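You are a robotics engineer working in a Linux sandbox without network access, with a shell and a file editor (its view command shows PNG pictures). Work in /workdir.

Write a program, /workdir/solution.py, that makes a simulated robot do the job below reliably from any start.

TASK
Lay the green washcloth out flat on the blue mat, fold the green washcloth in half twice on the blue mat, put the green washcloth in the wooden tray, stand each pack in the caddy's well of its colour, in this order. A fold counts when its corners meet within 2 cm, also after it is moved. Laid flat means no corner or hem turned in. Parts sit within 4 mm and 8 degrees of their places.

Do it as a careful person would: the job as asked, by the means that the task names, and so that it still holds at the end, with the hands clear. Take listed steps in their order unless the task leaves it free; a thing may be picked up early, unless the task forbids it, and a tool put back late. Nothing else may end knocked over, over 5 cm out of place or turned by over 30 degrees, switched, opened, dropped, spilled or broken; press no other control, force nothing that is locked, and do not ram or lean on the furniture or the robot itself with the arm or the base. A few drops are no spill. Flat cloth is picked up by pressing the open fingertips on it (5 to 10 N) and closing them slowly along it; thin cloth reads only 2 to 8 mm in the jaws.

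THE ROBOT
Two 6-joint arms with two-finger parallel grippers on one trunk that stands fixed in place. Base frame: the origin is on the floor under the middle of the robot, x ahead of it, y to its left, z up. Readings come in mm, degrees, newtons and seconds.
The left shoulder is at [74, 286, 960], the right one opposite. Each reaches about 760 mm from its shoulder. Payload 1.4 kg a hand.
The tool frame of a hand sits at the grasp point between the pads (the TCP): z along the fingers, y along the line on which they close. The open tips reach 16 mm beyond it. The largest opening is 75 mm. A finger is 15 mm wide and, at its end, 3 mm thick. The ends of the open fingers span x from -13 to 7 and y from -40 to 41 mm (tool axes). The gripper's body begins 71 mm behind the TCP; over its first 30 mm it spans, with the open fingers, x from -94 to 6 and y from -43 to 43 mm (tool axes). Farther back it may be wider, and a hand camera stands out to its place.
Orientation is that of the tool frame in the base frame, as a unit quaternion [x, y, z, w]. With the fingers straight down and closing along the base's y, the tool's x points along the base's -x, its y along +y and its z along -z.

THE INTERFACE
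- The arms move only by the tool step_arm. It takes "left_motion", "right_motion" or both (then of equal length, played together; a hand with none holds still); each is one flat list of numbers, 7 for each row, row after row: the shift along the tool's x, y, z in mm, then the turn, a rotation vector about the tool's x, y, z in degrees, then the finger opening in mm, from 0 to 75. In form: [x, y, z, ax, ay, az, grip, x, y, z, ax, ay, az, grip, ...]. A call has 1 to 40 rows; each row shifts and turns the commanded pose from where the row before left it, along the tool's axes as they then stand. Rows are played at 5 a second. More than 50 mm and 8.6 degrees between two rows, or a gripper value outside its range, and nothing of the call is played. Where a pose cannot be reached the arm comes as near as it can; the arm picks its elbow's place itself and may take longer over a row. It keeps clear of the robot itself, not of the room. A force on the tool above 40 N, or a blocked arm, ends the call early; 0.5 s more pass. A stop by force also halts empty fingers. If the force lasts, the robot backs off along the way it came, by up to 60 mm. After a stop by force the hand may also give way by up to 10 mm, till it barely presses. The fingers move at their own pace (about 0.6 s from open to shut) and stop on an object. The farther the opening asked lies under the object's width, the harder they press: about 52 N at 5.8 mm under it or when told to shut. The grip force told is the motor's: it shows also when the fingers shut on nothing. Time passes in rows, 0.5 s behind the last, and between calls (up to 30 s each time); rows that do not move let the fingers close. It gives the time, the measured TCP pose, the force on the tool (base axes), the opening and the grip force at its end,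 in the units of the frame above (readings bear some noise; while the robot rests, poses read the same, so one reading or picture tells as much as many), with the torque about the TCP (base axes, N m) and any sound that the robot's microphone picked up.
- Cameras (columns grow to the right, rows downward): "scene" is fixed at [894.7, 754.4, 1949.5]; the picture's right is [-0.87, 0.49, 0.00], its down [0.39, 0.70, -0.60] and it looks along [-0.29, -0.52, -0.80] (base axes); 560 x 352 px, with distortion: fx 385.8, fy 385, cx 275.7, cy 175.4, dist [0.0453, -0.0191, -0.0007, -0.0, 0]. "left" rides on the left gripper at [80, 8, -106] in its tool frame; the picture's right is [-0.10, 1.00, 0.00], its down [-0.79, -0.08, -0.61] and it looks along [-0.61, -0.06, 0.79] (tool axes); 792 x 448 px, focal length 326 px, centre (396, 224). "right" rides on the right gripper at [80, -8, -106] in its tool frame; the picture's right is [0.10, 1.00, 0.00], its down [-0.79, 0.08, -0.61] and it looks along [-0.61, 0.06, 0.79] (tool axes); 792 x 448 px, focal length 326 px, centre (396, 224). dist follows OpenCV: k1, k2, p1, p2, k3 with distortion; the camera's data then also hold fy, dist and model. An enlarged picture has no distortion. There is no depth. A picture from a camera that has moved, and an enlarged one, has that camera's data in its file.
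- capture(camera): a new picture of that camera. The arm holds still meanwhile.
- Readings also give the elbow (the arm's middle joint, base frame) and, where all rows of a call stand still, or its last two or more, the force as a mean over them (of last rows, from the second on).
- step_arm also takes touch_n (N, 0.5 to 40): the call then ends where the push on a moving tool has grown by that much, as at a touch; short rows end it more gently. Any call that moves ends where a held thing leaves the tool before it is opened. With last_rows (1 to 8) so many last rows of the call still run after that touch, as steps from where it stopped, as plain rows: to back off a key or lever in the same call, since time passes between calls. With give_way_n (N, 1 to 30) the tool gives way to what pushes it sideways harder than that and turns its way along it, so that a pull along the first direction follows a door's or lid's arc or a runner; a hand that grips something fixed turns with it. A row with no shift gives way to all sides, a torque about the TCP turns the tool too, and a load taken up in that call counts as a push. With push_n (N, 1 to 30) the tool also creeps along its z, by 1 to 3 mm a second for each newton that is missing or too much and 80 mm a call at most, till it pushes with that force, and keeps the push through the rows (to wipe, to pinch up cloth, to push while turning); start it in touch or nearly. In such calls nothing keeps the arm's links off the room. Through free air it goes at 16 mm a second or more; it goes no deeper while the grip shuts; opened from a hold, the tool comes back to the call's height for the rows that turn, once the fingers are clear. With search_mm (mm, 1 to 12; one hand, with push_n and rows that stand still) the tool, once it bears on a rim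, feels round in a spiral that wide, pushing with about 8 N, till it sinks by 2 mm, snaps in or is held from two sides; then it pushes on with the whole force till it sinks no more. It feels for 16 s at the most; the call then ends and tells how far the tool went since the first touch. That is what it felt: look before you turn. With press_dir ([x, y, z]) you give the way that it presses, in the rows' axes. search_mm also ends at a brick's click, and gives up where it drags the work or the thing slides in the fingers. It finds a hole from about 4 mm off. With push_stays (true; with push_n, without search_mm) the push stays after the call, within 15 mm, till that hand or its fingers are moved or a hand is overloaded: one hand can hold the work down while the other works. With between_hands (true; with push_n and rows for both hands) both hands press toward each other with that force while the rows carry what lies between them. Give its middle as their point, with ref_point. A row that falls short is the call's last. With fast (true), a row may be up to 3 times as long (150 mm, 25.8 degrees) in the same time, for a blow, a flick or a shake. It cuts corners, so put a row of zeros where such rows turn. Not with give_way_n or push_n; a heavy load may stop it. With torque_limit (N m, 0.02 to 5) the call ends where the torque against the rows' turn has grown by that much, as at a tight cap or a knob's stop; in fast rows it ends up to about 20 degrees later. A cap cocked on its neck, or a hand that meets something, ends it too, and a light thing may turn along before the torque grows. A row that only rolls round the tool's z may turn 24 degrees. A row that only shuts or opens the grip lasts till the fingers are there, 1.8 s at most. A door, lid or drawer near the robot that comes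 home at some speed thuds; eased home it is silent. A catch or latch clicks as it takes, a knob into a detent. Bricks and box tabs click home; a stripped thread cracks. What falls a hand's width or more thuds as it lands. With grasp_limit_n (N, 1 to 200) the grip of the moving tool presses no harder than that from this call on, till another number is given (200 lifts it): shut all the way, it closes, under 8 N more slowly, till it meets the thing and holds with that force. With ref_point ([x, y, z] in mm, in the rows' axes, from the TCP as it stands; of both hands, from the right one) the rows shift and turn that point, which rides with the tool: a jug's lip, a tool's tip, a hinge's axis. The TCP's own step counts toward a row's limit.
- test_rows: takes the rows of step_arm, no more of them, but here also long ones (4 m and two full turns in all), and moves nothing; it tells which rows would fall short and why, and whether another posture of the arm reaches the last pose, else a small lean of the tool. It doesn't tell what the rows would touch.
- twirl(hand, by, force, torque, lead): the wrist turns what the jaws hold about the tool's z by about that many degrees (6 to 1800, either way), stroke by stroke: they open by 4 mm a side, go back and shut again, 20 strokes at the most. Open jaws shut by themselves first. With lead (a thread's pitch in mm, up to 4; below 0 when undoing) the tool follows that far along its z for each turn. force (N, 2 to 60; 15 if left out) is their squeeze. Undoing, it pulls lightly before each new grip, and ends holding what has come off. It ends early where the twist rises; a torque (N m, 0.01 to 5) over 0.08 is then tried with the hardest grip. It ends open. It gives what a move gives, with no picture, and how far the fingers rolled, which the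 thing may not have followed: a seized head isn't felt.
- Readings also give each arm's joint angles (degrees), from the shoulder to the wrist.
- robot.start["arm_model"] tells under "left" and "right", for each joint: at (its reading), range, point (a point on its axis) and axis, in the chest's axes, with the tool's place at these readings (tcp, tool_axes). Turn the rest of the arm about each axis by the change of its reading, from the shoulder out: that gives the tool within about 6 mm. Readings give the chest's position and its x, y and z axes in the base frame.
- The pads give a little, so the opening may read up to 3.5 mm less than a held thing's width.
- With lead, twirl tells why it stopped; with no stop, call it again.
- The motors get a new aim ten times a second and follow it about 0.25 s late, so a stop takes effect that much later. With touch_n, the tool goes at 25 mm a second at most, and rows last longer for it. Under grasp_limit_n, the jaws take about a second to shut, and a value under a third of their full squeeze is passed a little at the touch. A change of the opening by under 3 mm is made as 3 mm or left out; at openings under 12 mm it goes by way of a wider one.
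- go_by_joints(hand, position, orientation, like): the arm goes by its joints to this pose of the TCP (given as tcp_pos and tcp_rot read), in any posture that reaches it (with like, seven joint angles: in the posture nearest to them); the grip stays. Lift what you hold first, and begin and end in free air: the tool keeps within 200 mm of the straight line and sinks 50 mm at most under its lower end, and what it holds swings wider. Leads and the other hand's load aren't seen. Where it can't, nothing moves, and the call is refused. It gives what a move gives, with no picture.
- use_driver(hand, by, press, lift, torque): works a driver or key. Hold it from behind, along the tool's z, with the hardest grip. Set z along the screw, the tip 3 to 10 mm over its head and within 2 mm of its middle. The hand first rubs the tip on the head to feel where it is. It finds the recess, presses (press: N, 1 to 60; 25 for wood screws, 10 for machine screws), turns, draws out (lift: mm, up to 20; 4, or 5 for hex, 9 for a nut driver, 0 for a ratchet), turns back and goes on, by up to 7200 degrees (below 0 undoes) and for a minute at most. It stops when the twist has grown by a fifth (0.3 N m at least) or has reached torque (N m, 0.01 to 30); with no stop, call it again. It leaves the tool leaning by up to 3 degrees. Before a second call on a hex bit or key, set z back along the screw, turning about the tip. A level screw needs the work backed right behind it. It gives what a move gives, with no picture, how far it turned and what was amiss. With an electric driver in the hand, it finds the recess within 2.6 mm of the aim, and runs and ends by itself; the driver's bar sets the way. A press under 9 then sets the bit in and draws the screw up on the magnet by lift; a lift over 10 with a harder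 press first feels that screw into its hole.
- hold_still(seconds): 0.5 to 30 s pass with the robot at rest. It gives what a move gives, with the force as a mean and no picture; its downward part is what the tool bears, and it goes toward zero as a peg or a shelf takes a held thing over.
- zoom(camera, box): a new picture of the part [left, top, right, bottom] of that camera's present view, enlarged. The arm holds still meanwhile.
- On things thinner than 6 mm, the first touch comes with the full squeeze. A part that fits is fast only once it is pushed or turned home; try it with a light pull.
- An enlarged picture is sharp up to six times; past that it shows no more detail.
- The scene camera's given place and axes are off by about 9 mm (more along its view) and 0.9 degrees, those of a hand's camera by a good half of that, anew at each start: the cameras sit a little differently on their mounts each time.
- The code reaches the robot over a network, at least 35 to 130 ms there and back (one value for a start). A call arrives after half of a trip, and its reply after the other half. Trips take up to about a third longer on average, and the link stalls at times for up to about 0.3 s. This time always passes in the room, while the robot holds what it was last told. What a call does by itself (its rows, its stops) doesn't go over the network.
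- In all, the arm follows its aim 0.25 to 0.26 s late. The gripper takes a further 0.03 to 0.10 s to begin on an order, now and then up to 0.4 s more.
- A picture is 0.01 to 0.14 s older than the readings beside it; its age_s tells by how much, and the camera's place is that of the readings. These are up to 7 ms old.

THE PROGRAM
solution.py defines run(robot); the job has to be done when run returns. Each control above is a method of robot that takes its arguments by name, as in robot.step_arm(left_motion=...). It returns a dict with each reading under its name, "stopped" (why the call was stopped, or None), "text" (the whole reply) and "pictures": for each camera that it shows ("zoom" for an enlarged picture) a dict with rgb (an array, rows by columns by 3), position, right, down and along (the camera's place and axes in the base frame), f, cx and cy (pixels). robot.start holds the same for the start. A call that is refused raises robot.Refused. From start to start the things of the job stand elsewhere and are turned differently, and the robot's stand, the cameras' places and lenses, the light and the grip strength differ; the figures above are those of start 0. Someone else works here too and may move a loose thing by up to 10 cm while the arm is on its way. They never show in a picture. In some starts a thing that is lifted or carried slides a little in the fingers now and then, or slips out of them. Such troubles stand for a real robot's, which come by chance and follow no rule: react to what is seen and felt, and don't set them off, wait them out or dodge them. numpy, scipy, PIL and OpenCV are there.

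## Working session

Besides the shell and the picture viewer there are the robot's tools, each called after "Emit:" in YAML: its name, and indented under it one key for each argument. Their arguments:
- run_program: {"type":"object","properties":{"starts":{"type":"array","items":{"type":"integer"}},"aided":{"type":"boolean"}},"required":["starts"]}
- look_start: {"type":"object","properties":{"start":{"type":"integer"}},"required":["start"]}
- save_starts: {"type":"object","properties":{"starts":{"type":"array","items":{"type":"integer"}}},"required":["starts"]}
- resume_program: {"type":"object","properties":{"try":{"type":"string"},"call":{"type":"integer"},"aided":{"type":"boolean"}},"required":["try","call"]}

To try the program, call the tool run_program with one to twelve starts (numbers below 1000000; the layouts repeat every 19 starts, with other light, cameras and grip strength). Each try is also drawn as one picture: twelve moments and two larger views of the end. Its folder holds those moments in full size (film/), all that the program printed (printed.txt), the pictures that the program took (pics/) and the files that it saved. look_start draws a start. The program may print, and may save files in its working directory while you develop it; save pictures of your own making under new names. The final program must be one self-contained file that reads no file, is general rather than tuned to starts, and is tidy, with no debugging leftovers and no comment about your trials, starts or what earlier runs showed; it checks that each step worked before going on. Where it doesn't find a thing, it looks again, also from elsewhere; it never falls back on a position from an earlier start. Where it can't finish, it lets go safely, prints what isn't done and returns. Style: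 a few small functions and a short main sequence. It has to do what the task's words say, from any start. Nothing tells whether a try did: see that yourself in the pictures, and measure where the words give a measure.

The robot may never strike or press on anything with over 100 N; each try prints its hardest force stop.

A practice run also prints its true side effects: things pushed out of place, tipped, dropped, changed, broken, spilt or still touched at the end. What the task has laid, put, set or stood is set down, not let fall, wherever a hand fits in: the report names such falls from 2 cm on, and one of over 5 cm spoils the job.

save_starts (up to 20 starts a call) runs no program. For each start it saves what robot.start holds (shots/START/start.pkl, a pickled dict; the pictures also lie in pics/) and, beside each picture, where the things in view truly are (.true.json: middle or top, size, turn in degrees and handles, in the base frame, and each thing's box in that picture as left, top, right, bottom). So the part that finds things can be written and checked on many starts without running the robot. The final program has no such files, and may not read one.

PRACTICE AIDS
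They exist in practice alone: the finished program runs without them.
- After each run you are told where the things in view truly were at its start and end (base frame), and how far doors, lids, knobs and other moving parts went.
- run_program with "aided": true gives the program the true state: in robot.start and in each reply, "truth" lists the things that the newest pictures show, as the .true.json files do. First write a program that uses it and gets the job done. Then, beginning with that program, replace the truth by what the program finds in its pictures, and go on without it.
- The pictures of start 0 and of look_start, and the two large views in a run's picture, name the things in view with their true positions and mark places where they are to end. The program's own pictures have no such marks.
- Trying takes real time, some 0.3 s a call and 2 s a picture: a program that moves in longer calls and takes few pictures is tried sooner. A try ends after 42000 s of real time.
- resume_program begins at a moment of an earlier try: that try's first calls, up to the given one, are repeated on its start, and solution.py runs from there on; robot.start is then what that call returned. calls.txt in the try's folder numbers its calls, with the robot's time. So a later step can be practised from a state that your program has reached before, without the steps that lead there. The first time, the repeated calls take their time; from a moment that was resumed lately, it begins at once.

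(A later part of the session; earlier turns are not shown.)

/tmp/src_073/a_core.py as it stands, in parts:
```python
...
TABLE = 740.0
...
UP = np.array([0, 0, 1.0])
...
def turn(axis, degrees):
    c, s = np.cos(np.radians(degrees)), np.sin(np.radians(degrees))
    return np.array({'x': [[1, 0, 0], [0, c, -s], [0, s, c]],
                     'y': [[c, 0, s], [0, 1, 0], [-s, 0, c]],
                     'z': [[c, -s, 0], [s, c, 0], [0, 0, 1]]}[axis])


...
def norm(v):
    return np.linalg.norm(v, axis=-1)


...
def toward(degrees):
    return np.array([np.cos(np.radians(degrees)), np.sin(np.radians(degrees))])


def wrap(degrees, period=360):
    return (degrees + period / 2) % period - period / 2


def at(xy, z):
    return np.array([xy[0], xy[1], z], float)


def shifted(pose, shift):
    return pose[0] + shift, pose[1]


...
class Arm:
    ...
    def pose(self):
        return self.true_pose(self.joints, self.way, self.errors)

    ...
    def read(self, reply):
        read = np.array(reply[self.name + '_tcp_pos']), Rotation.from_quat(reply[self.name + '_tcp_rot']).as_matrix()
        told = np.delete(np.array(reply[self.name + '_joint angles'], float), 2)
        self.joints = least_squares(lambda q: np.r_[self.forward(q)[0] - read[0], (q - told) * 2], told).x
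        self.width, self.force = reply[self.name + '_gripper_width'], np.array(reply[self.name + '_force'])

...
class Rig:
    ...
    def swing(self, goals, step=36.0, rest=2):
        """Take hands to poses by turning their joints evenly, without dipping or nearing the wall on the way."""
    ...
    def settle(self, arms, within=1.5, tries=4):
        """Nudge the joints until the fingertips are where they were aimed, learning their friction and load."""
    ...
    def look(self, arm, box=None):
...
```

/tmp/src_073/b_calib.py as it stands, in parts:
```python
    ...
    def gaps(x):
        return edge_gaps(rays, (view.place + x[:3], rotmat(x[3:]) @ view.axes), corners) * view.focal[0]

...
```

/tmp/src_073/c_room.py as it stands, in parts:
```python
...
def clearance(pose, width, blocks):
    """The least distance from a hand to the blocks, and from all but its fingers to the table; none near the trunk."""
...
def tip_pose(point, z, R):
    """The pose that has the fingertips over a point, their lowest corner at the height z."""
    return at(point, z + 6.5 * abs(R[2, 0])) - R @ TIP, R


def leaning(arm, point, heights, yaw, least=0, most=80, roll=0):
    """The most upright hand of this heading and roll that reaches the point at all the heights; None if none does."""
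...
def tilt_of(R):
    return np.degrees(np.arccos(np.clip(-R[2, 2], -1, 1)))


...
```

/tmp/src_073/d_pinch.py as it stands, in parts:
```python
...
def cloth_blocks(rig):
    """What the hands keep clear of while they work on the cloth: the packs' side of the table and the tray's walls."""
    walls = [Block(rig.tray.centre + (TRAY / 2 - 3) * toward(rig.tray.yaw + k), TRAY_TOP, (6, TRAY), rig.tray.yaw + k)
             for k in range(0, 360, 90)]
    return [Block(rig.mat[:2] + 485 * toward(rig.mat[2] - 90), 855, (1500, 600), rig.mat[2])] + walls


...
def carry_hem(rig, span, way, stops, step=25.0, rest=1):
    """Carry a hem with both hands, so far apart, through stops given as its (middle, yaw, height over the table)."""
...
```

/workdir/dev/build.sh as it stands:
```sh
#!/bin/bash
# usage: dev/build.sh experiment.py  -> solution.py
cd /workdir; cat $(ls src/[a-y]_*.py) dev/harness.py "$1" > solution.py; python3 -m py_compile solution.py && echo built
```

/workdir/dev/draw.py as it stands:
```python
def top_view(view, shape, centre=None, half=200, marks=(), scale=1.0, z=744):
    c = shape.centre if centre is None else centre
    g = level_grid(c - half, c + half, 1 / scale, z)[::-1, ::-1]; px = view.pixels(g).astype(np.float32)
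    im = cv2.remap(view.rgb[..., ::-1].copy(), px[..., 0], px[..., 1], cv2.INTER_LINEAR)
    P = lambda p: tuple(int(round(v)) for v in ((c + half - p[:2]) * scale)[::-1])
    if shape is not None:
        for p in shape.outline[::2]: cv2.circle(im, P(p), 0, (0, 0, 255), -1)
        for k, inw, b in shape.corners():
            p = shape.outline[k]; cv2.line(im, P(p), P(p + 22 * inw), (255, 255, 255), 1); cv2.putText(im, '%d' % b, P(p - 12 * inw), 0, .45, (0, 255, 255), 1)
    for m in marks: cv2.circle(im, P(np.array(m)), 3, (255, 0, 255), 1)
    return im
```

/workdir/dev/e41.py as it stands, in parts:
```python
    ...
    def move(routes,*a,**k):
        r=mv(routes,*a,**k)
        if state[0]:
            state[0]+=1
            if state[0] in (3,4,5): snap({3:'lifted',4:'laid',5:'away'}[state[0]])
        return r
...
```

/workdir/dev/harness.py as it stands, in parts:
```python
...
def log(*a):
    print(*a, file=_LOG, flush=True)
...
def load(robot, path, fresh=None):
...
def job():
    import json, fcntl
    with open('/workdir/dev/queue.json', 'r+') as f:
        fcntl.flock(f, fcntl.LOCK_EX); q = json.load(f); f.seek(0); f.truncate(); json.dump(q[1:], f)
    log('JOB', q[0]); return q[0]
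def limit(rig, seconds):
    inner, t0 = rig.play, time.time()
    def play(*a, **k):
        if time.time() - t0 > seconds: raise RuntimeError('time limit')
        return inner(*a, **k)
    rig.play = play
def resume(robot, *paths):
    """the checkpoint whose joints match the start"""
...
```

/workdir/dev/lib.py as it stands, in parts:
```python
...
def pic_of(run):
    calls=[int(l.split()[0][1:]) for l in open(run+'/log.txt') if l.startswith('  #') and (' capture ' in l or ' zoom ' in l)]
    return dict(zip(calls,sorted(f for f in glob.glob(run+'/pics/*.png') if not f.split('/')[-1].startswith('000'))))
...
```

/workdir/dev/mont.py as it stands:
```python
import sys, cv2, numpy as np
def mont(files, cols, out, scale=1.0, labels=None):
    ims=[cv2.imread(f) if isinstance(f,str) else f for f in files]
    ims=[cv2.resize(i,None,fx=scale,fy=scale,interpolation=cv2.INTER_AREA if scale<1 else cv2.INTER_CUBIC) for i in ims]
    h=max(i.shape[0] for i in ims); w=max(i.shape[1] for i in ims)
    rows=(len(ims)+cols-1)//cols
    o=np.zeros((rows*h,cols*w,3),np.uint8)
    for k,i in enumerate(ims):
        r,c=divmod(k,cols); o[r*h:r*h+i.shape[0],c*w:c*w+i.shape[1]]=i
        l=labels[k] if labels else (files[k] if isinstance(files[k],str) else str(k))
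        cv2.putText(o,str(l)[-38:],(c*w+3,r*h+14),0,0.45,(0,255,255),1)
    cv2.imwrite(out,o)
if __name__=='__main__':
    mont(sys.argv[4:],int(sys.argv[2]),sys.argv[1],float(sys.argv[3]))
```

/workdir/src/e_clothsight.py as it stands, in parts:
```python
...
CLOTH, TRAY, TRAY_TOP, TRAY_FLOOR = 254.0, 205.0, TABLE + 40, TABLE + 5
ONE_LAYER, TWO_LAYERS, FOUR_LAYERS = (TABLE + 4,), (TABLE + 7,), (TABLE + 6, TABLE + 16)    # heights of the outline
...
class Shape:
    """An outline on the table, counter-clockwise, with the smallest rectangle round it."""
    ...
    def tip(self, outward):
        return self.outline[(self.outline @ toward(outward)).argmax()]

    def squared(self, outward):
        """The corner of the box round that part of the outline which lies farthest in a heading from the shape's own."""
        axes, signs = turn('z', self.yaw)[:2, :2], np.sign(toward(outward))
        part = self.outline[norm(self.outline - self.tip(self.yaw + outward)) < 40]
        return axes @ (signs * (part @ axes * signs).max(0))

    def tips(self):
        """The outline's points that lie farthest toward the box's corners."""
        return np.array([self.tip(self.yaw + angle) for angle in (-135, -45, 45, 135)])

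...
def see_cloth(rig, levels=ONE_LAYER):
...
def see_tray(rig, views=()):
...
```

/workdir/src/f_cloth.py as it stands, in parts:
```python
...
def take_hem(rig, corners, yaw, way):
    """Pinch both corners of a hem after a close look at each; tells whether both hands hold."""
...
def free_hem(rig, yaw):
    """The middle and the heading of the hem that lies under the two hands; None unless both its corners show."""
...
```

```bash
cd /workdir && cat dev/e25.py; cat > dev/e42.py <<'E'
# jog the corner stack in the tray with the open jaws as a V-notch
exec(open('/workdir/dev/e25.py').read())
def run(robot):
    J=job(); rig,_=load(robot,'/workdir/runs/%s/ck_into_tray1.pkl'%J['run'],J['call']); limit(rig,600); arm=rig.left
    try:
        see_tray(rig); pad=see_cloth(rig,FOUR_LAYERS); C=gaps(rig,'start'); order=np.argsort(C[:,2])
        k=norm(pad.tips()-arm.base[:2]).argmin(); out=(-135,-45,45,135)[k]; corner=pad.squared(out); yaw=pad.yaw+out+180
        def snap(tag):
            rig.robot.capture(camera='scene'); C=np.array(rig.robot.truth['green washcloth']['own_corners'],float); C[:,:2]+=rig.off
            P=(C[order]-at(corner,745))@turn('z',yaw); T=(arm.tip-at(corner,745))@turn('z',yaw); log('ST',tag,T.round(),arm.force,P.round().astype(int).tolist(),'spread %.0f'%max(norm(a[:2]-b[:2]) for a in P for b in P),'tray',rig.robot.truth['wooden tray']['centre'][:2])
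        snap('start'); W=J['width']; first=corner+(W/2-16)*toward(yaw)
        far=pad.tip(yaw); goal=rig.tray.centre+(rig.tray.size[0]/2-5)*2**.5*toward(yaw+wrap(rig.tray.yaw+45-yaw,90))
        travel=(goal-pad.squared(out+180))@toward(yaw)+9; log('travel',travel,'off diagonal',wrap(rig.tray.yaw+45-yaw,90))
        R=leaning(arm,first+toward(yaw)*(travel+30),[TRAY_FLOOR],yaw,0,66); R0=leaning(arm,first,[TRAY_FLOOR],yaw,0,66)
        log('tilts',tilt_of(R0),None if R is None else tilt_of(R),clearance(tip_pose(first,TRAY_FLOOR+2,R0),W,cloth_blocks(rig)))
        arm.grip=W; rig.swing({arm:tip_pose(first,TABLE+75,R0)}); rig.move({arm:[tip_pose(first,TRAY_FLOOR+12,R0)]},15,rest=2); rig.settle([arm],1.5,2)
        rig.move({arm:[tip_pose(first,TRAY_FLOOR+1.5,R0)]},5,rest=2); snap('down')
        for d in J['push']:
            p=first+toward(yaw)*(travel+d); rig.move({arm:[tip_pose(p,TRAY_FLOOR+1.5,leaning(arm,p,[TRAY_FLOOR],yaw,0,70))]},5,rest=2); snap('push %d'%d)
        rig.look(arm)
        rig.move({arm:[shifted(arm.aim,at(-25*toward(yaw),3))]},5,rest=2); snap('back'); rig.look(arm)
        rig.move({arm:[shifted(arm.aim,UP*80)]},15,rest=2); snap('up'); see_cloth(rig,FOUR_LAYERS)
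    except Exception as e:
        log(traceback.format_exc()); print('EXC',e)
E
dev/build.sh dev/e42.py; echo '[{"run":"076_start16","call":175,"width":44,"push":[-25,-8,0,8,16,24]},{"run":"076_start14","call":247,"width":44,"push":[-25,-8,0,8,16,24]}]' > dev/queue.json
```

```text
watch_cloth(); trace('take_hem','free_corner','drag','slide','pinch','realign','free_hem','fold_once','fold_again','into_tray','set_down')
def staged(name):
    f=globals()[name]; n=[0]
    def g(rig,*a,**k):
        n[0]+=1; save(rig,'%s%d'%(name,n[0]),args=[x.__dict__ for x in a]); r=f(rig,*a,**k); layers(rig,name,getattr(a[0],'yaw',0) if a else 0); return r
    globals()[name]=g
for n in ('lay_flat','fold_once','fold_again','into_tray'): staged(n)
def run(robot):
    rig=start(robot); limit(rig,1200)
    try:
        views=calibrate(rig); find_wall(rig,views); T=rig.robot.truth
        rig.off=rig.mat[:2]-np.array(T['blue mat']['top'][:2]); see_tray(rig,views); log('MAT',rig.mat,'TRAY',_brief(rig.tray),T['wooden tray']['centre'][:2]+rig.off,T['wooden tray']['yaw'])
        put_cloth_away(rig); stand_down(rig); print('done')
    except Exception as e:
        log(traceback.format_exc()); print('EXC',e)
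built
```

Emit:
resume_program:
  try: "runs/076_start16"
  call: 175
  aided: true

```text
start 16: the program ran to its end; ended at 360 s after 42 calls; force stops 0; side effects: none; picture: runs/077_start16/film.png
truly, at the start (base frame, mm): green washcloth middle [380.0, 353.0, 755.0], its own corners [[462.0, 366.0, 768.0], [461.0, 292.0, 743.0], [399.0, 230.0, 744.0], [268.0, 425.0, 744.0]], 46% lying open; blue mat top [478.0, 0.0, 741.0], turned -90.0 degrees; towel basket top [656.0, 335.0, 745.0], turned -91.0 degrees; baby shampoo bottle middle [414.0, -330.0, 795.0], turned 126.0 degrees; hair rinse bottle middle [488.0, -473.0, 790.0], turned -93.0 degrees; curl spray can middle [316.0, -247.0, 792.0], turned 177.0 degrees; hair butter jar middle [385.0, -432.0, 767.0], turned 98.0 degrees; scalp oil bottle middle [385.0, -230.0, 775.0], turned -68.0 degrees; hair foam bottle middle [333.0, -312.0, 782.0], turned 85.0 degrees; white hair wash caddy middle [538.0, -310.0, 755.0], turned -90.0 degrees
truly, at the end (base frame, mm): green washcloth middle [679.0, 359.0, 761.0], its own corners [[631.0, 304.0, 753.0], [625.0, 311.0, 748.0], [616.0, 301.0, 760.0], [617.0, 300.0, 753.0]], 25% lying open; blue mat top [478.0, 0.0, 741.0], turned -90.0 degrees; towel basket top [655.0, 335.0, 745.0], turned -91.0 degrees; baby shampoo bottle middle [414.0, -330.0, 795.0], turned 126.0 degrees; hair rinse bottle middle [488.0, -473.0, 790.0], turned -93.0 degrees; curl spray can middle [316.0, -247.0, 792.0], turned 177.0 degrees; hair butter jar middle [385.0, -432.0, 767.0], turned 98.0 degrees; scalp oil bottle middle [385.0, -230.0, 775.0], turned -68.0 degrees; hair foam bottle middle [333.0, -312.0, 782.0], turned 85.0 degrees; wooden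 tray middle [655.0, 335.0, 760.0], turned -91.0 degrees; white hair wash caddy middle [538.0, -310.0, 755.0], turned -90.0 degrees; yellow toddler t-shirt middle [497.0, 642.0, 760.0], its own corners (two of the hem, then the upper outer ends) [[452.0, 663.0, 741.0], [484.0, 659.0, 742.0], [435.0, 672.0, 743.0], [527.0, 588.0, 741.0]], the middle of its top edge [504.0, 711.0, 742.0], 28% lying open
```

Emit:
resume_program:
  try: "runs/076_start14"
  call: 247
  aided: true

```text
start 14: the program ran to its end; ended at 498 s after 42 calls; force stops 0; side effects: none; picture: runs/078_start14/film.png
truly, at the start (base frame, mm): green washcloth middle [460.0, 364.0, 755.0], its own corners [[539.0, 356.0, 746.0], [523.0, 292.0, 745.0], [381.0, 232.0, 743.0], [373.0, 481.0, 743.0]], 51% lying open; blue mat top [528.0, 0.0, 741.0], turned -90.0 degrees; towel basket top [735.0, 336.0, 745.0], turned -90.0 degrees; baby shampoo bottle middle [432.0, -367.0, 795.0], turned 134.0 degrees; hair rinse bottle middle [328.0, -250.0, 790.0], turned 162.0 degrees; curl spray can middle [328.0, -404.0, 792.0], turned 132.0 degrees; hair butter jar middle [384.0, -467.0, 767.0], turned 10.0 degrees; scalp oil bottle middle [412.0, -236.0, 775.0], turned -150.0 degrees; hair foam bottle middle [364.0, -343.0, 782.0], turned 71.0 degrees; white hair wash caddy middle [588.0, -310.0, 755.0], turned -90.0 degrees
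truly, at the end (base frame, mm): green washcloth middle [754.0, 360.0, 761.0], its own corners [[694.0, 308.0, 753.0], [703.0, 303.0, 748.0], [688.0, 309.0, 767.0], [686.0, 310.0, 758.0]], 25% lying open; blue mat top [528.0, 0.0, 741.0], turned -90.0 degrees; towel basket top [736.0, 338.0, 745.0], turned -90.0 degrees; baby shampoo bottle middle [432.0, -367.0, 795.0], turned 134.0 degrees; hair rinse bottle middle [328.0, -250.0, 790.0], turned 162.0 degrees; curl spray can middle [328.0, -404.0, 792.0], turned 132.0 degrees; hair butter jar middle [384.0, -467.0, 767.0], turned 10.0 degrees; scalp oil bottle middle [412.0, -236.0, 775.0], turned -150.0 degrees; hair foam bottle middle [364.0, -343.0, 782.0], turned 71.0 degrees; wooden tray middle [736.0, 338.0, 760.0], turned -90.0 degrees; yellow toddler t-shirt middle [547.0, 641.0, 760.0], its own corners (two of the hem, then the upper outer ends) [[502.0, 663.0, 741.0], [534.0, 659.0, 742.0], [485.0, 672.0, 743.0], [577.0, 588.0, 741.0]], the middle of its top edge [554.0, 711.0, 742.0], 28% lying open; white hair wash caddy middle [588.0, -310.0, 755.0], turned -90.0 degrees
```

```bash
cd /workdir && grep -hE '^(ST|travel|tilts|Trace|.*Error)' runs/077*/log.txt runs/078*/log.txt; ls runs/077*/pics | tail -8; python3 dev/mont.py /tmp/a.png 3 0.65 $(ls runs/077*/pics/*left.png | tail -4 | head -3) $(ls runs/078*/pics/*left.png | tail -4 | head -3)
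```

```text
ST start [ 45.  88. 137.] [-2.3 -0.1  0.2] [[20, 5, 3], [20, -3, 8], [6, 2, 10], [5, 4, 16]] spread 16 tray [656.0, 335.0]
travel 49.85879118285679 off diagonal 5.58343505859375
tilts 9.000000000000023 27.00000000000001 2.1673307251979352
ST down [6. 0. 3.] [0.  0.5 0.1] [[19, 5, 3], [20, -3, 8], [6, 2, 10], [5, 4, 16]] spread 16 tray [655.0, 335.0]
ST push -25 [28.  1. -0.] [-3.2  0.1  0.5] [[28, 5, 2], [27, -2, 7], [15, 3, 6], [16, 7, 10]] spread 15 tray [655.0, 335.0]
ST push -8 [45.  2. -1.] [-1.5 -0.3 -0.3] [[41, 5, 2], [41, -3, 7], [28, 2, 6], [30, 7, 10]] spread 15 tray [655.0, 335.0]
ST push 0 [54.  1.  4.] [-3.6  0.9 -0.2] [[47, 2, 3], [48, -6, 8], [36, 0, 7], [36, 5, 12]] spread 16 tray [655.0, 335.0]
ST push 8 [60.  2.  1.] [ 0.6 -0.3 -0.4] [[51, 3, 3], [51, -6, 8], [39, 0, 8], [41, 5, 12]] spread 15 tray [655.0, 335.0]
ST push 16 [69.  2. -1.] [-3.5 -0.4  0.3] [[62, 2, 3], [63, -6, 8], [50, -1, 8], [52, 4, 12]] spread 15 tray [655.0, 335.0]
ST push 24 [77.  0.  2.] [3.  0.  0.3] [[67, 1, 3], [69, -8, 8], [56, -3, 7], [57, 2, 12]] spread 15 tray [655.0, 335.0]
ST back [54.  0.  6.] [ 2.3 -0.2  0.4] [[60, 1, 3], [61, -8, 8], [47, -3, 8], [47, 0, 15]] spread 16 tray [655.0, 335.0]
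ST up [54.  1. 88.] [-0.2 -0.2 -0.4] [[60, 1, 3], [61, -8, 8], [47, -3, 8], [47, -1, 15]] spread 15 tray [655.0, 335.0]
ST start [-46.  91. 185.] [ 0.3  0.8 -0.1] [[9, -12, 3], [5, -2, 8], [3, 6, 14], [3, 3, 25]] spread 18 tray [735.0, 336.0]
travel 39.03602505753318 off diagonal 4.630386114120483
tilts 33.00000000000001 51.000000000000014 -2.687535841612672
ST down [15. -6.  9.] [ 0.3 -0.3  1.1] [[9, -13, 3], [6, -3, 8], [5, 5, 10], [5, 2, 21]] spread 19 tray [734.0, 336.0]
ST push -25 [21. -5.  6.] [ 3.1 -1.   2.2] [[11, -11, 3], [8, 0, 7], [8, 7, 7], [8, 5, 17]] spread 18 tray [734.0, 336.0]
ST push -8 [34. -1.  3.] [3.  0.  0.4] [[25, -10, 3], [22, 0, 5], [23, 9, 6], [21, 4, 16]] spread 19 tray [735.0, 336.0]
ST push 0 [42. -2.  5.] [-2.2  0.8  0.1] [[31, -10, 3], [29, 1, 5], [29, 9, 5], [27, 4, 15]] spread 19 tray [735.0, 337.0]
ST push 8 [50. -1.  4.] [ 1.4 -0.5 -0.1] [[41, -11, 3], [38, -1, 4], [38, 8, 4], [36, 4, 14]] spread 19 tray [735.0, 337.0]
ST push 16 [58. -2.  5.] [-1.1  0.7 -0.3] [[48, -10, 3], [46, 0, 4], [44, 9, 5], [43, 5, 14]] spread 19 tray [736.0, 337.0]
ST push 24 [68. -1.  8.] [-0.1 -0.1 -1. ] [[60, -10, 3], [58, 0, 3], [58, 8, 5], [54, 4, 16]] spread 18 tray [736.0, 338.0]
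ST back [42.  3.  4.] [-0.1  0.3 -0.7] [[43, -9, 3], [38, 1, 7], [36, 9, 11], [35, 5, 22]] spread 19 tray [736.0, 338.0]
ST up [45.  0. 89.] [ 3.8 -0.9  0.4] [[42, -9, 3], [38, 1, 8], [34, 8, 13], [35, 6, 22]] spread 18 tray [736.0, 338.0]
244_scene.json
244_scene.png
245_scene.json
245_scene.png
247_left.json
247_left.png
249_left.json
249_left.png
```

View /tmp/a.png

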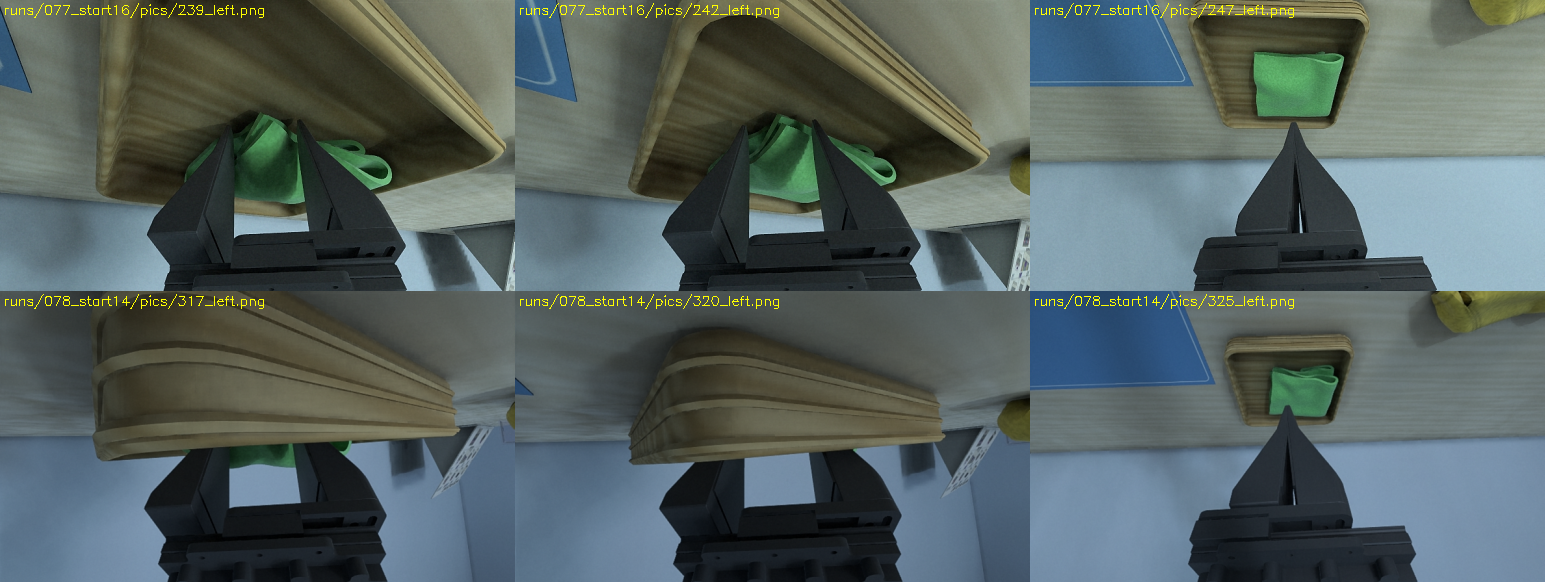

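```bash
cd /workdir; for s in 14 16 18 3 7 9; do echo == $s; grep -hE '^ST' runs/076_start$s/log.txt | head -6 | cut -c4-110; done
```

```text
== 14
pressed w72.0 F9.0 [[-19, 5, -5], [-24, 8, 2], [-26, 3, 10], [-22, 5, 17]]
shut w9.0 F5.7 [[-20, 4, -5], [-24, 5, 0], [-27, 4, 5], [-21, 2, 37]]
lifted w8.6 F-1.0 [[-21, 3, -4], [-25, 4, 3], [-28, 4, 9], [-21, 1, 40]]
laid w7.4 F0.9 [[-16, 2, -9], [-24, -2, 4], [-26, 2, 13], [-19, 0, 39]]
open w43.5 F-0.1 [[-17, -11, -5], [-21, -1, 1], [-23, 6, 10], [-21, 6, 30]]
away w43.5 F-0.1 [[-4, -3, -115], [-6, 8, -110], [-10, 16, -104], [-8, 13, -87]]
== 16
pressed w72.1 F8.5 [[-22, 11, -3], [-21, 21, -1], [-28, 26, 3], [-27, 30, 7]]
shut w10.5 F7.3 [[-20, 2, -4], [-19, 1, 4], [-27, 5, 4], [-26, 9, 8]]
lifted w10.5 F-0.7 [[-19, 3, -6], [-20, 1, 7], [-26, 3, 9], [-26, 8, 12]]
laid w9.9 F-1.1 [[-10, -6, -4], [-11, -8, 11], [-21, -7, 13], [-22, -2, 17]]
open w43.9 F-0.3 [[-6, -8, 1], [-8, -6, 12], [-20, -3, 18], [-22, 3, 21]]
away w43.9 F0.6 [[7, -5, -94], [6, -7, -85], [-6, -3, -82], [-8, 2, -78]]
== 18
pressed w72.2 F6.5 [[-25, -6, 0], [-26, 2, 6], [-28, 1, 12], [-22, -8, 21]]
shut w54.3 F1.6 [[-24, -11, 1], [-25, -3, 5], [-29, -4, 11], [-24, -9, 19]]
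lifted w10.9 F-0.3 [[-27, -6, 8], [-28, 0, 15], [-30, 1, 21], [-26, -5, 31]]
laid w9.2 F1.3 [[-25, 7, -1], [-27, 0, 11], [-28, -3, 18], [-24, -1, 29]]
open w43.9 F0.3 [[-22, 2, 4], [-26, 2, 14], [-30, -3, 19], [-26, -9, 26]]
away w43.9 F-0.9 [[-2, 6, -97], [-8, 6, -89], [-14, 0, -84], [-11, -6, -77]]
== 3
pressed w72.2 F7.7 [[-26, -5, -2], [-27, -3, 5], [-28, 4, 10], [-23, 5, 15]]
shut w9.4 F5.1 [[-26, -7, 4], [-23, -5, 22], [-24, 0, 25], [-21, 1, 32]]
lifted w9.4 F-1.1 [[-25, -6, 7], [-22, -4, 25], [-23, 2, 28], [-21, 2, 35]]
laid w8.2 F-0.1 [[-24, -2, 5], [-20, -4, 26], [-22, 2, 30], [-20, 2, 37]]
open w43.7 F1.0 [[-22, -8, -3], [-24, -5, 13], [-23, -5, 19], [-20, -1, 29]]
away w43.7 F-0.6 [[-5, -10, -94], [-6, -6, -83], [-7, -3, -78], [-4, -2, -72]]
== 7
pressed w72.1 F7.7 [[-22, -8, -1], [-23, 5, 3], [-29, -3, 10], [-26, 2, 16]]
shut w47.0 F0.2 [[-19, -11, 2], [-20, 1, 6], [-26, -7, 15], [-24, -4, 21]]
lifted w9.2 F-0.9 [[-16, -5, 1], [-16, -4, 8], [-25, -2, 20], [-24, -2, 28]]
laid w8.4 F-0.8 [[-16, -6, 0], [-16, -4, 7], [-26, -2, 19], [-27, -2, 30]]
open w44.0 F-0.4 [[-14, -5, 0], [-15, 0, 5], [-23, -6, 14], [-23, -5, 25]]
away w44.0 F-1.6 [[-1, -3, -95], [-3, 4, -91], [-10, -5, -85], [-10, -3, -78]]
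== 9
pressed w72.3 F6.1 [[-29, 5, 0], [-31, 5, 7], [-24, 20, 11], [-9, 6, 28]]
shut w7.9 F3.5 [[-25, 3, 12], [-28, 0, 23], [-22, 4, 17], [-7, 2, 48]]
lifted w7.9 F-0.8 [[-28, 2, 15], [-31, -1, 27], [-25, 3, 21], [-8, 0, 51]]
laid w7.3 F0.4 [[-32, 2, 9], [-37, -3, 23], [-32, 2, 17], [-14, 1, 47]]
open w43.9 F1.2 [[-36, -7, 0], [-36, -9, 23], [-31, 4, 25], [-17, -1, 39]]
away w43.9 F0.0 [[-17, -8, -96], [-17, -8, -70], [-12, 6, -68], [0, 1, -56]]
```

```bash
cd /workdir && python3 dev/hemstat.py '076*' '075*' | cut -c1-170; awk '/CHECKPOINT fold_once1/,/CHECKPOINT fold_once2/' runs/076_start14/log.txt | cut -c1-150 | grep -v capture | head -50
```

```text
075_0   x392 6 F 0.99 9.5 0.957 L(-249, -2) R(255,-11) top 752
075_0   x394 0 ( 72, 16 -1.0 L253) ( 71, 16 -1.0 L254) T 0.51 23.8 0.911 L(  5, -5) R( -3, 14) top 766
075_12  x283 6 F 1.00 8.0 0.963 L(-252,  0) R(255,-12) top 752
075_12  x288 1 ( 32,  8 -2.5 L252) ( 32,  8 -2.6 L252) T 0.52 9.0 0.943 L(  9,  5) R( -3, 17) top 765
075_4   x282 6 F 0.98 7.8 0.960 L(251,  1) R(-253,  9) top 755
075_4   x286 6 F 0.98 7.8 0.957 L(251,  1) R(-252,  9) top 755
075_4   x282 6 F 0.98 7.8 0.956 L(253,  6) R(-251,  6) top 756
075_4   x280 6 F 0.98 6.6 0.955 L(251, -3) R(-252, 16) top 754
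075_4   x283 0 ( 88,-12 -0.9 L252) ( 87,-12 -1.1 L254) T 0.50 13.8 0.921 L( -4, -2) R( -3, 14) top 769
075_7   x344 1 ( 25,  8 -1.6 L253) ( 24,  8 -1.5 L252) T 0.52 9.5 0.948 L(  4,  8) R( -4, 15) top 763
076_12  x286 0 ( 63, -8 -5.6 L254) ( 62, -8 -5.2 L256) T 0.51 9.4 0.935 L( -2, -2) R( -1, 11) top 760
076_14  x328 6 F 0.99 8.3 0.958 L(-251,-12) R(-254, -6) top 752
076_14  x331 6 F 0.99 10.1 0.956 L(-252,  3) R(255,-12) top 751
076_14  x335 0 ( 54,  7  1.8 L253) ( 53,  6  1.5 L254) T 0.50 15.9 0.922 L( -2, -1) R( -5, 16) top 764
076_16  x287 2 ( 31, -1 -0.2 L251) T 0.52 10.4 0.947 L(  6,  5) R( -2, 16) top 762
076_18  x288 0 ( 50,  7  0.3 L255) ( 49,  7  0.1 L255) T 0.51 9.6 0.932 L(  6,  7) R( -1, 11) top 763
076_3   x355 0 ( 71,-13  5.1 L257) ( 72,-13  5.5 L259) T 0.50 11.2 0.935 L(  1, -4) R( -6, 13) top 764
076_4   x288 4 ( 38, -1 -7.3 L253) ( 35, -1 -6.7 L257) T 0.47 16.9 0.903 L(-45,  4) R(  0, 14) top 773
076_7   x342 1 ( 36, 11 -1.8 L252) ( 35, 10 -2.5 L252) T 0.51 9.9 0.944 L(  8,  9) R( -6, 17) top 763
076_9   x379 0 ( 54, 11 -5.0 L256) ( 51, 11 -6.5 L256) T 0.51 20.5 0.922 L( -1,  0) R( -1, 11) top 763
CHECKPOINT fold_once1 86
  #87 t=182.4 rt=3.6 step_arm 24  l:[348.0, 116.7, 828.9] F[1.7, -0.5, 0.4] w47.7 r:[350.9, -108.5, 830.0] F[1.1, 0.2, 0.4] w47.4
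free_corner (135.01 [328.6, 134.6] 45) -> [334.6, 134.3]
free_corner (-134.99 [332.5, -118.4] 45) -> [332.7, -118.2]
  #90 t=184.4 rt=1.2 step_arm 5  l:[354.9, 115.8, 783.3] F[0.0, -0.3, 0.4] w47.7 r:[345.6, -110.9, 781.4] F[-1.2, 0.3, -0.6] w47.4
  #91 t=185.9 rt=1.0 step_arm 4  r:[349.9, -110.5, 783.7] F[-0.7, -1.1, -0.9] w47.4
  #92 t=187.6 rt=3.6 step_arm 5  l:[355.4, 117.0, 759.0] F[0.2, 0.3, 5.0] w47.7 r:[351.1, -109.7, 760.1] F[-0.5, -0.3, 4.4] w47.4
  #93 t=188.4 rt=4.1 step_arm 1  l:[355.7, 117.6, 758.5] F[0.7, 0.6, 5.9] w47.7 r:[351.3, -109.6, 759.5] F[-0.6, -0.5, 7.3] w47.4
  #94 t=189.3 rt=4.1 step_arm 1  l:[355.4, 117.1, 758.5] F[-0.3, 1.5, 8.3] w47.7 r:[351.3, -109.7, 759.5] F[0.0, -1.2, 6.3] w47.4
  #95 t=192.6 rt=17.2 step_arm 13  l:[352.7, 93.3, 759.1] F[-0.6, 1.9, 5.6] w3.8 r:[348.5, -90.9, 759.8] F[-1.1, -1.8, 6.3] w3.8
  #96 t=193.8 rt=6.6 step_arm 3  l:[356.7, 91.9, 771.5] F[0.2, 0.1, -1.1] w3.8 r:[352.0, -89.2, 771.1] F[0.8, 0.1, -0.6] w3.8
pinch ({left:([349.6, 124.3] R(-10,0)) right:([347.7, -108.2] R(10,0))} [330.6, 8.1]) -> True
take_hem ([[328.6, 134.6], [332.5, -118.4]] 0.01 1) -> True
  #97 t=199.3 rt=19.4 step_arm 24  l:[465.6, 97.2, 859.1] F[-0.8, 0.7, -1.1] w3.8 r:[460.4, -88.9, 856.7] F[-2.1, -0.8, -0.4] w3.8
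  #98 t=200.6 rt=4.3 step_arm 3  l:[443.5, 93.8, 837.6] F[2.7, -1.0, -0.1] w3.8 r:[442.8, -88.2, 839.7] F[2.4, 0.6, 0.2] w3.8
free_corner (135.01 [437.4, 102.1, 820.5] 130) -> None
free_hem (0.01) -> None
  #100 t=201.9 rt=3.8 step_arm 2  l:[425.1, 94.1, 826.2] F[2.3, -0.6, -0.2] w3.8 r:[424.9, -89.0, 825.3] F[2.9, 0.0, -0.1] w3.8
free_corner (135.01 [418.9, 102.8, 809.5] 130) -> None
free_hem (0.01) -> None
  #102 t=203.1 rt=3.4 step_arm 2  l:[406.2, 92.5, 818.4] F[2.3, -1.6, -0.4] w3.8 r:[407.1, -87.9, 818.1] F[1.0, -0.2, 0.6] w3.8
free_corner (135.01 [400.0, 101.5, 802.0] 130) -> None
free_hem (0.01) -> None
  #104 t=204.3 rt=4.1 step_arm 2  l:[389.4, 90.9, 813.3] F[2.4, -0.3, -0.5] w3.8 r:[389.7, -86.8, 814.5] F[2.0, 1.8, -0.6] w3.8
free_corner (135.01 [383.3, 100.3, 797.3] 130) -> None
free_hem (0.01) -> None
  #106 t=205.6 rt=3.5 step_arm 2  l:[371.5, 89.6, 811.6] F[1.9, -0.3, 0.5] w3.8 r:[371.8, -86.6, 813.1] F[2.1, 0.9, -1.0] w3.8
free_corner (135.01 [365.6, 99.3, 795.8] 130) -> None
free_hem (0.01) -> None
  #108 t=206.9 rt=3.4 step_arm 2  l:[353.3, 89.3, 811.5] F[1.1, -2.1, -0.4] w3.8 r:[355.2, -86.4, 813.9] F[1.3, 1.2, 0.4] w3.8
free_corner (135.01 [347.6, 99.2, 796.0] 130) -> None
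free_hem (0.01) -> None
  #110 t=213.3 rt=21.9 step_arm 27  l:[634.5, 106.6, 965.9] F[0.8, -0.8, 0.1] w3.8 r:[632.1, -95.3, 950.8] F[0.2, 0.5, -0.3] w3.8
  #111 t=218.3 rt=18.2 step_arm 21  l:[352.8, 92.8, 767.5] F[-0.2, 0.1, 0.7] w3.8 r:[357.0, -84.7, 768.2] F[0.0, 0.0, 0.7] w3.8
  #112 t=220.0 rt=4.6 step_arm 5  l:[356.2, 116.1, 764.2] F[0.8, -0.4, 0.4] w40.0 r:[358.0, -105.3, 766.1] F[0.1, 0.6, -0.8] w39.7
  #113 t=222.2 rt=1.9 step_arm 8  l:[359.6, 117.2, 866.0] F[1.6, 0.1, -0.6] w40.0 r:[358.2, -107.5, 866.7] F[-0.7, -0.3, -1.4] w39.7
fold_once (S([458.2, 7.5] [260.0, 258.5] yaw 0.0 a 1.00 u 0)) -> False
TRUE fold_once [[328, 134, 752], [579, 146, 745], [589, -113, 744], [335, -119, 744]] mid [459.  12. 744.] open 0.99 top 752.0 spread 360
    fold_once D(-130,122|752) C(121,134|745) B(131,-125|744) A(-123,-131|744)
  #116 t=225.9 rt=2.1 step_arm 13  l:[378.2, 80.9, 949.7] F[-0.2, 0.6, -1.0] w0.0 r:[297.1, -378.6, 994.2] F[-0.7, 0.1, -0.2] w39.7
  #118 t=228.0 rt=2.7 step_arm 5  l:[378.2, 81.1, 949.7] F[1.2, -0.2, 0.8] w74.9
  #120 t=233.0 rt=2.9 step_arm 20  l:[460.0, 44.3, 931.3] F[2.0, -1.0, 1.3] w0.0 r:[296.8, -378.8, 994.5] F[-0.1, 0.4, -0.2] w39.7
SEE 4 S([460.8, 9.8] [260.1, 256.8] yaw 2.5 a 0.99 u 0) views 3 lack 8.3 fill 0.958 [[328, 134], [579, 146], [589, -113], [335, -119]] [752.0, 745.0, 
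CHECKPOINT fold_once2 121
```

```bash
cd /workdir && cat > /tmp/v.py <<'E'
exec(open('/workdir/dev/lib.py').read())
fs=[]
for run,calls in (('runs/076_start14',(99,103,109)),):
    P=pic_of(run); fs+=[P[c] for c in calls]
for run in ('runs/075_start4','runs/076_start4','runs/075_start12'):
    L=open(run+'/log.txt').read().split('\n'); k=[i for i,l in enumerate(L) if l.startswith('CHECKPOINT fold_once')][0]
    calls=[int(l.split()[0][1:]) for l in L[k:] if l.startswith('  #') and "capture  {'camera': 'left'" in l]; P=pic_of(run); fs+=[P[c] for c in (calls[1],calls[3],calls[6])]
print(' '.join(fs))
E
python3 dev/mont.py /tmp/a.png 3 0.62 $(python3 /tmp/v.py)
```

```text
(no output)
```

View /tmp/a.png

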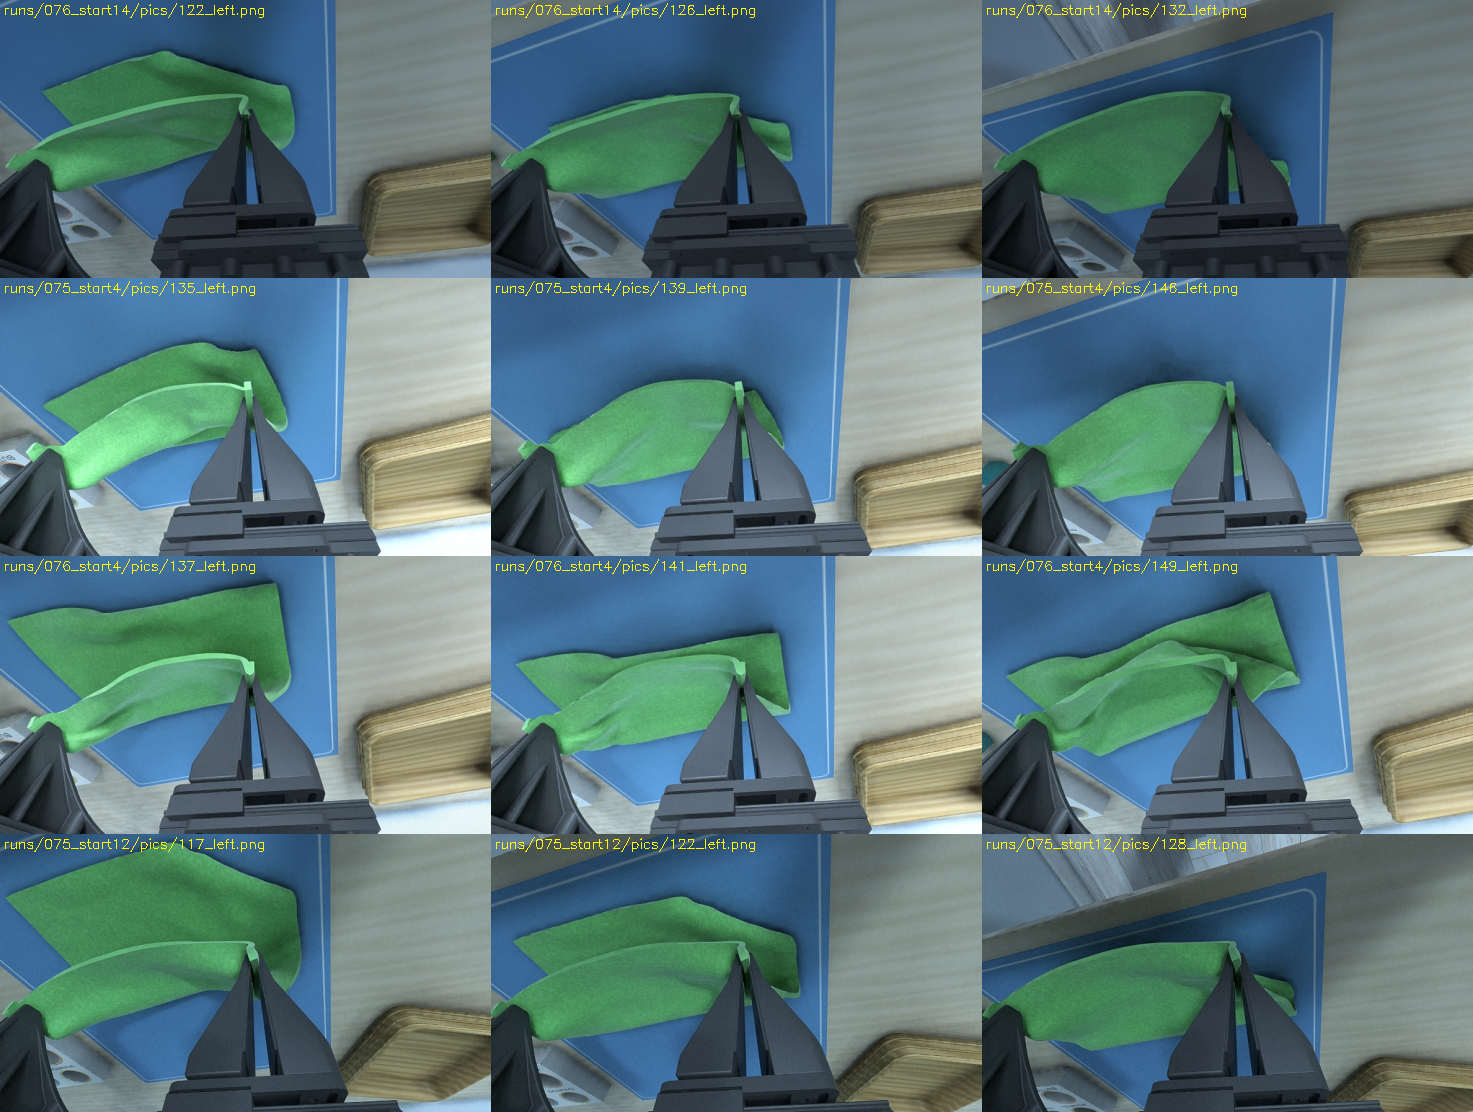

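```bash
cd /workdir
cat > dev/e43.py <<'E'
# touchdown variants for fold 1, re-hanging in one grasp
exec(open('/workdir/dev/e25.py').read())
V={'old':(1,0,[(-25,270)],0,[(-20,240),(30,195),(95,135),(110,100),(90,82)]),
   'rest':(1,0,[(-25,270)],6,[(-20,240),(30,195),(95,135),(110,100),(90,82)]),
   'shallow':(1,0,[(-60,270)],3,[(-50,248),(70,208),(135,140),(125,100),(100,82)]),
   'toeout':(-0.5,-10,[(-25,270)],3,[(-20,240),(30,195),(95,135),(110,100),(90,82)]),
   'toein':(2,0,[(-25,270)],3,[(-20,240),(30,195),(95,135),(110,100),(90,82)]),
   'long':(1,0,[(-60,270)],3,[(-50,248),(40,205),(150,130),(125,100),(100,82)]),
}
def run(robot):
    rig,more=resume(robot,'07[56]_start*/ck_fold_once*.pkl'); limit(rig,900); cloth=Shape.__new__(Shape); cloth.__dict__.update(more['args'][0]); yaw=cloth.yaw
    try:
        take_hem(rig,cloth.tips()[[3,0]],yaw,1); left,right=(a.tip[:2] for a in rig.arms); hem=(left+right)/2; span=norm(left-right)
        def free(tag):
            rig.robot.capture(camera='scene'); C=np.array(rig.robot.truth['green washcloth']['own_corners'],float); C[:,:2]+=rig.off
            F=C[np.argsort(C[:,2])[:2]]; F=F[np.argsort(-F[:,1])]; log('FREE',tag,((F-at(hem,TABLE))@turn('z',yaw)).round().astype(int).tolist(),'len %.0f'%norm(F[0]-F[1]),'lean',[round(tilt_of(a.pose[1])) for a in rig.arms])
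        for name in ['old','shallow','toeout','rest','long','toein','shallow','toeout','old']:
            way,more_span,hang,rest,lay=V[name]
            carry=lambda stops,rest=1: carry_hem(rig,span+more_span,way,[(hem+out*toward(yaw),yaw,up) for out,up in stops],25,rest)
            ok=carry([(5,120)]+hang,max(rest,1)) if rest else True
            if rest: free(name+' hang')
            ok=ok and carry(([] if rest else [(5,120)]+hang)+lay); free(name+' laid'); log('SEEN',name,ok,free_hem(rig,yaw) is not None)
    except Exception as e:
        log(traceback.format_exc()); print('EXC',e)
E
dev/build.sh dev/e43.py; grep -h 'CHECKPOINT fold_once' runs/075_start4/log.txt runs/075_start12/log.txt runs/076_start14/log.txt | tr '\n' ' '
```

```text
built
CHECKPOINT fold_once1 102 CHECKPOINT fold_once2 134 CHECKPOINT fold_once3 166 CHECKPOINT fold_once4 199 CHECKPOINT fold_once5 232 CHECKPOINT fold_once1 85 CHECKPOINT fold_once2 119 CHECKPOINT fold_once1 86 CHECKPOINT fold_once2 121 CHECKPOINT fold_once3 156 
```

Emit:
resume_program:
  try: "runs/075_start4"
  call: 102
  aided: true

```text
start 4: the program ran to its end; ended at 302 s after 59 calls; force stops 0; side effects: wash towel is still touched; picture: runs/079_start4/film.png
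truly, at the start (base frame, mm): green washcloth middle [311.0, 382.0, 754.0], its own corners [[390.0, 372.0, 749.0], [376.0, 309.0, 745.0], [231.0, 248.0, 743.0], [214.0, 500.0, 743.0]], 53% lying open; blue mat top [428.0, 0.0, 741.0], turned -90.0 degrees; towel basket top [646.0, 323.0, 745.0], turned -84.0 degrees; baby shampoo bottle middle [354.0, -324.0, 795.0], turned 28.0 degrees; hair rinse bottle middle [363.0, -250.0, 790.0], turned 83.0 degrees; curl spray can middle [242.0, -270.0, 792.0], turned 23.0 degrees; hair butter jar middle [413.0, -450.0, 767.0], turned 179.0 degrees; scalp oil bottle middle [248.0, -325.0, 775.0], turned -3.0 degrees; hair foam bottle middle [249.0, -433.0, 782.0], turned 61.0 degrees; white hair wash caddy middle [488.0, -310.0, 755.0], turned -90.0 degrees; wooden tray middle [646.0, 323.0, 760.0], turned -84.0 degrees
truly, at the end (base frame, mm): green washcloth middle [420.0, -11.0, 766.0], its own corners [[369.0, 118.0, 744.0], [343.0, -138.0, 745.0], [386.0, -92.0, 823.0], [378.0, 95.0, 830.0]], 46% lying open; blue mat top [428.0, 0.0, 741.0], turned -90.0 degrees; towel basket top [646.0, 323.0, 745.0], turned -84.0 degrees; hair rinse bottle middle [363.0, -250.0, 790.0], turned 83.0 degrees; hair butter jar middle [413.0, -450.0, 767.0], turned 179.0 degrees; hair foam bottle middle [249.0, -433.0, 782.0], turned 61.0 degrees; white hair wash caddy middle [488.0, -310.0, 755.0], turned -90.0 degrees; wooden tray middle [646.0, 323.0, 760.0], turned -84.0 degrees
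```

Emit:
resume_program:
  try: "runs/076_start14"
  call: 86
  aided: true

```text
start 14: the program ran to its end; ended at 262 s after 57 calls; force stops 0; side effects: wash towel is still touched; picture: runs/080_start14/film.png
truly, at the start (base frame, mm): green washcloth middle [460.0, 364.0, 755.0], its own corners [[539.0, 356.0, 746.0], [523.0, 292.0, 745.0], [381.0, 232.0, 743.0], [373.0, 481.0, 743.0]], 51% lying open; blue mat top [528.0, 0.0, 741.0], turned -90.0 degrees; towel basket top [735.0, 336.0, 745.0], turned -90.0 degrees; baby shampoo bottle middle [432.0, -367.0, 795.0], turned 134.0 degrees; hair rinse bottle middle [328.0, -250.0, 790.0], turned 162.0 degrees; curl spray can middle [328.0, -404.0, 792.0], turned 132.0 degrees; hair butter jar middle [384.0, -467.0, 767.0], turned 10.0 degrees; scalp oil bottle middle [412.0, -236.0, 775.0], turned -150.0 degrees; hair foam bottle middle [364.0, -343.0, 782.0], turned 71.0 degrees; white hair wash caddy middle [588.0, -310.0, 755.0], turned -90.0 degrees
truly, at the end (base frame, mm): green washcloth middle [464.0, 9.0, 768.0], its own corners [[428.0, 105.0, 840.0], [419.0, 149.0, 745.0], [378.0, -107.0, 744.0], [428.0, -96.0, 824.0]], 49% lying open; blue mat top [528.0, 0.0, 741.0], turned -90.0 degrees; towel basket top [735.0, 336.0, 745.0], turned -90.0 degrees; baby shampoo bottle middle [432.0, -367.0, 795.0], turned 134.0 degrees; hair rinse bottle middle [328.0, -250.0, 790.0], turned 162.0 degrees; curl spray can middle [328.0, -404.0, 792.0], turned 132.0 degrees; hair butter jar middle [384.0, -467.0, 767.0], turned 10.0 degrees; scalp oil bottle middle [412.0, -236.0, 775.0], turned -150.0 degrees; white hair wash caddy middle [588.0, -310.0, 755.0], turned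 -90.0 degrees; wooden tray middle [735.0, 336.0, 760.0], turned -90.0 degrees
```

```bash
cd /workdir && grep -hE '^(FREE|SEEN|RESUME|Trace|.*Error)' runs/079*/log.txt runs/080*/log.txt | tr '\n' ' ' | sed 's/SEEN [a-z]* \(True\|False\) \(True\|False\)/=> \1 \2\n/g; s/FREE //g'
```

```text
RESUME /workdir/runs/075_start4/ck_fold_once1.pkl 0.09539837955048586 old laid [[110, 90, 4], [65, -140, 4]] len 234 lean [0, 1] => True False
 shallow hang [[-1, 110, 69], [-41, -143, 76]] len 256 lean [2, 0] shallow laid [[118, 116, 4], [84, -139, 4]] len 258 lean [0, 1] => True True
 toeout hang [[21, 110, 64], [-21, -141, 75]] len 255 lean [3, 0] toeout laid [[63, 117, 4], [29, -140, 5]] len 259 lean [0, 1] => True True
 rest hang [[15, 111, 63], [-30, -140, 75]] len 254 lean [3, 0] rest laid [[55, 117, 4], [30, -140, 5]] len 258 lean [0, 0] => True False
 long hang [[-12, 111, 65], [-55, -139, 75]] len 254 lean [2, 0] long laid [[76, 119, 4], [58, -138, 5]] len 258 lean [0, 1] => True True
 toein hang [[16, 109, 62], [-24, -140, 77]] len 252 lean [3, 0] toein laid [[54, 119, 4], [23, -137, 5]] len 257 lean [0, 1] => True False
 shallow hang [[-14, 108, 65], [-52, -142, 76]] len 253 lean [2, 0] shallow laid [[113, 118, 4], [81, -138, 5]] len 258 lean [0, 1] => True True
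 toeout hang [[19, 109, 63], [-17, -141, 74]] len 253 lean [3, 0] toeout laid [[63, 120, 4], [26, -137, 5]] len 259 lean [0, 1] => True True
 old laid [[63, 115, 4], [31, -141, 5]] len 257 lean [0, 0] => True True
 RESUME /workdir/runs/076_start14/ck_fold_once1.pkl 0.12494451588867314 old laid [[116, 96, 3], [45, -128, 4]] len 235 lean [0, 0] => True False
 shallow hang [[-22, 137, 82], [-58, -117, 60]] len 257 lean [1, 2] shallow laid [[141, 119, 4], [57, -114, 4]] len 248 lean [0, 1] => True False
 toeout hang [[31, 135, 80], [-4, -120, 59]] len 258 lean [1, 3] toeout laid [[55, 137, 5], [23, -121, 4]] len 260 lean [0, 0] => True False
 rest hang [[4, 143, 78], [-33, -110, 56]] len 257 lean [2, 3] rest laid [[56, 140, 5], [17, -116, 4]] len 259 lean [0, 0] => True False
 long hang [[-39, 141, 81], [-50, -113, 60]] len 255 lean [0, 3] long laid [[74, 142, 5], [42, -115, 4]] len 259 lean [0, 1] => True True
 toein hang [[4, 140, 78], [-16, -112, 56]] len 254 lean [2, 4] toein laid [[63, 144, 5], [22, -112, 4]] len 259 lean [0, 0] => True True
 shallow hang [[-40, 141, 82], [-50, -114, 61]] len 256 lean [1, 2] shallow laid [[117, 146, 5], [64, -108, 4]] len 259 lean [0, 0] => True True
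 toeout hang [[15, 144, 82], [-12, -110, 55]] len 257 lean [1, 3] toeout laid [[61, 144, 5], [19, -112, 4]] len 259 lean [0, 0] => True True
 old laid [[65, 144, 5], [24, -112, 4]] len 259 lean [0, 0] => True True
 
```

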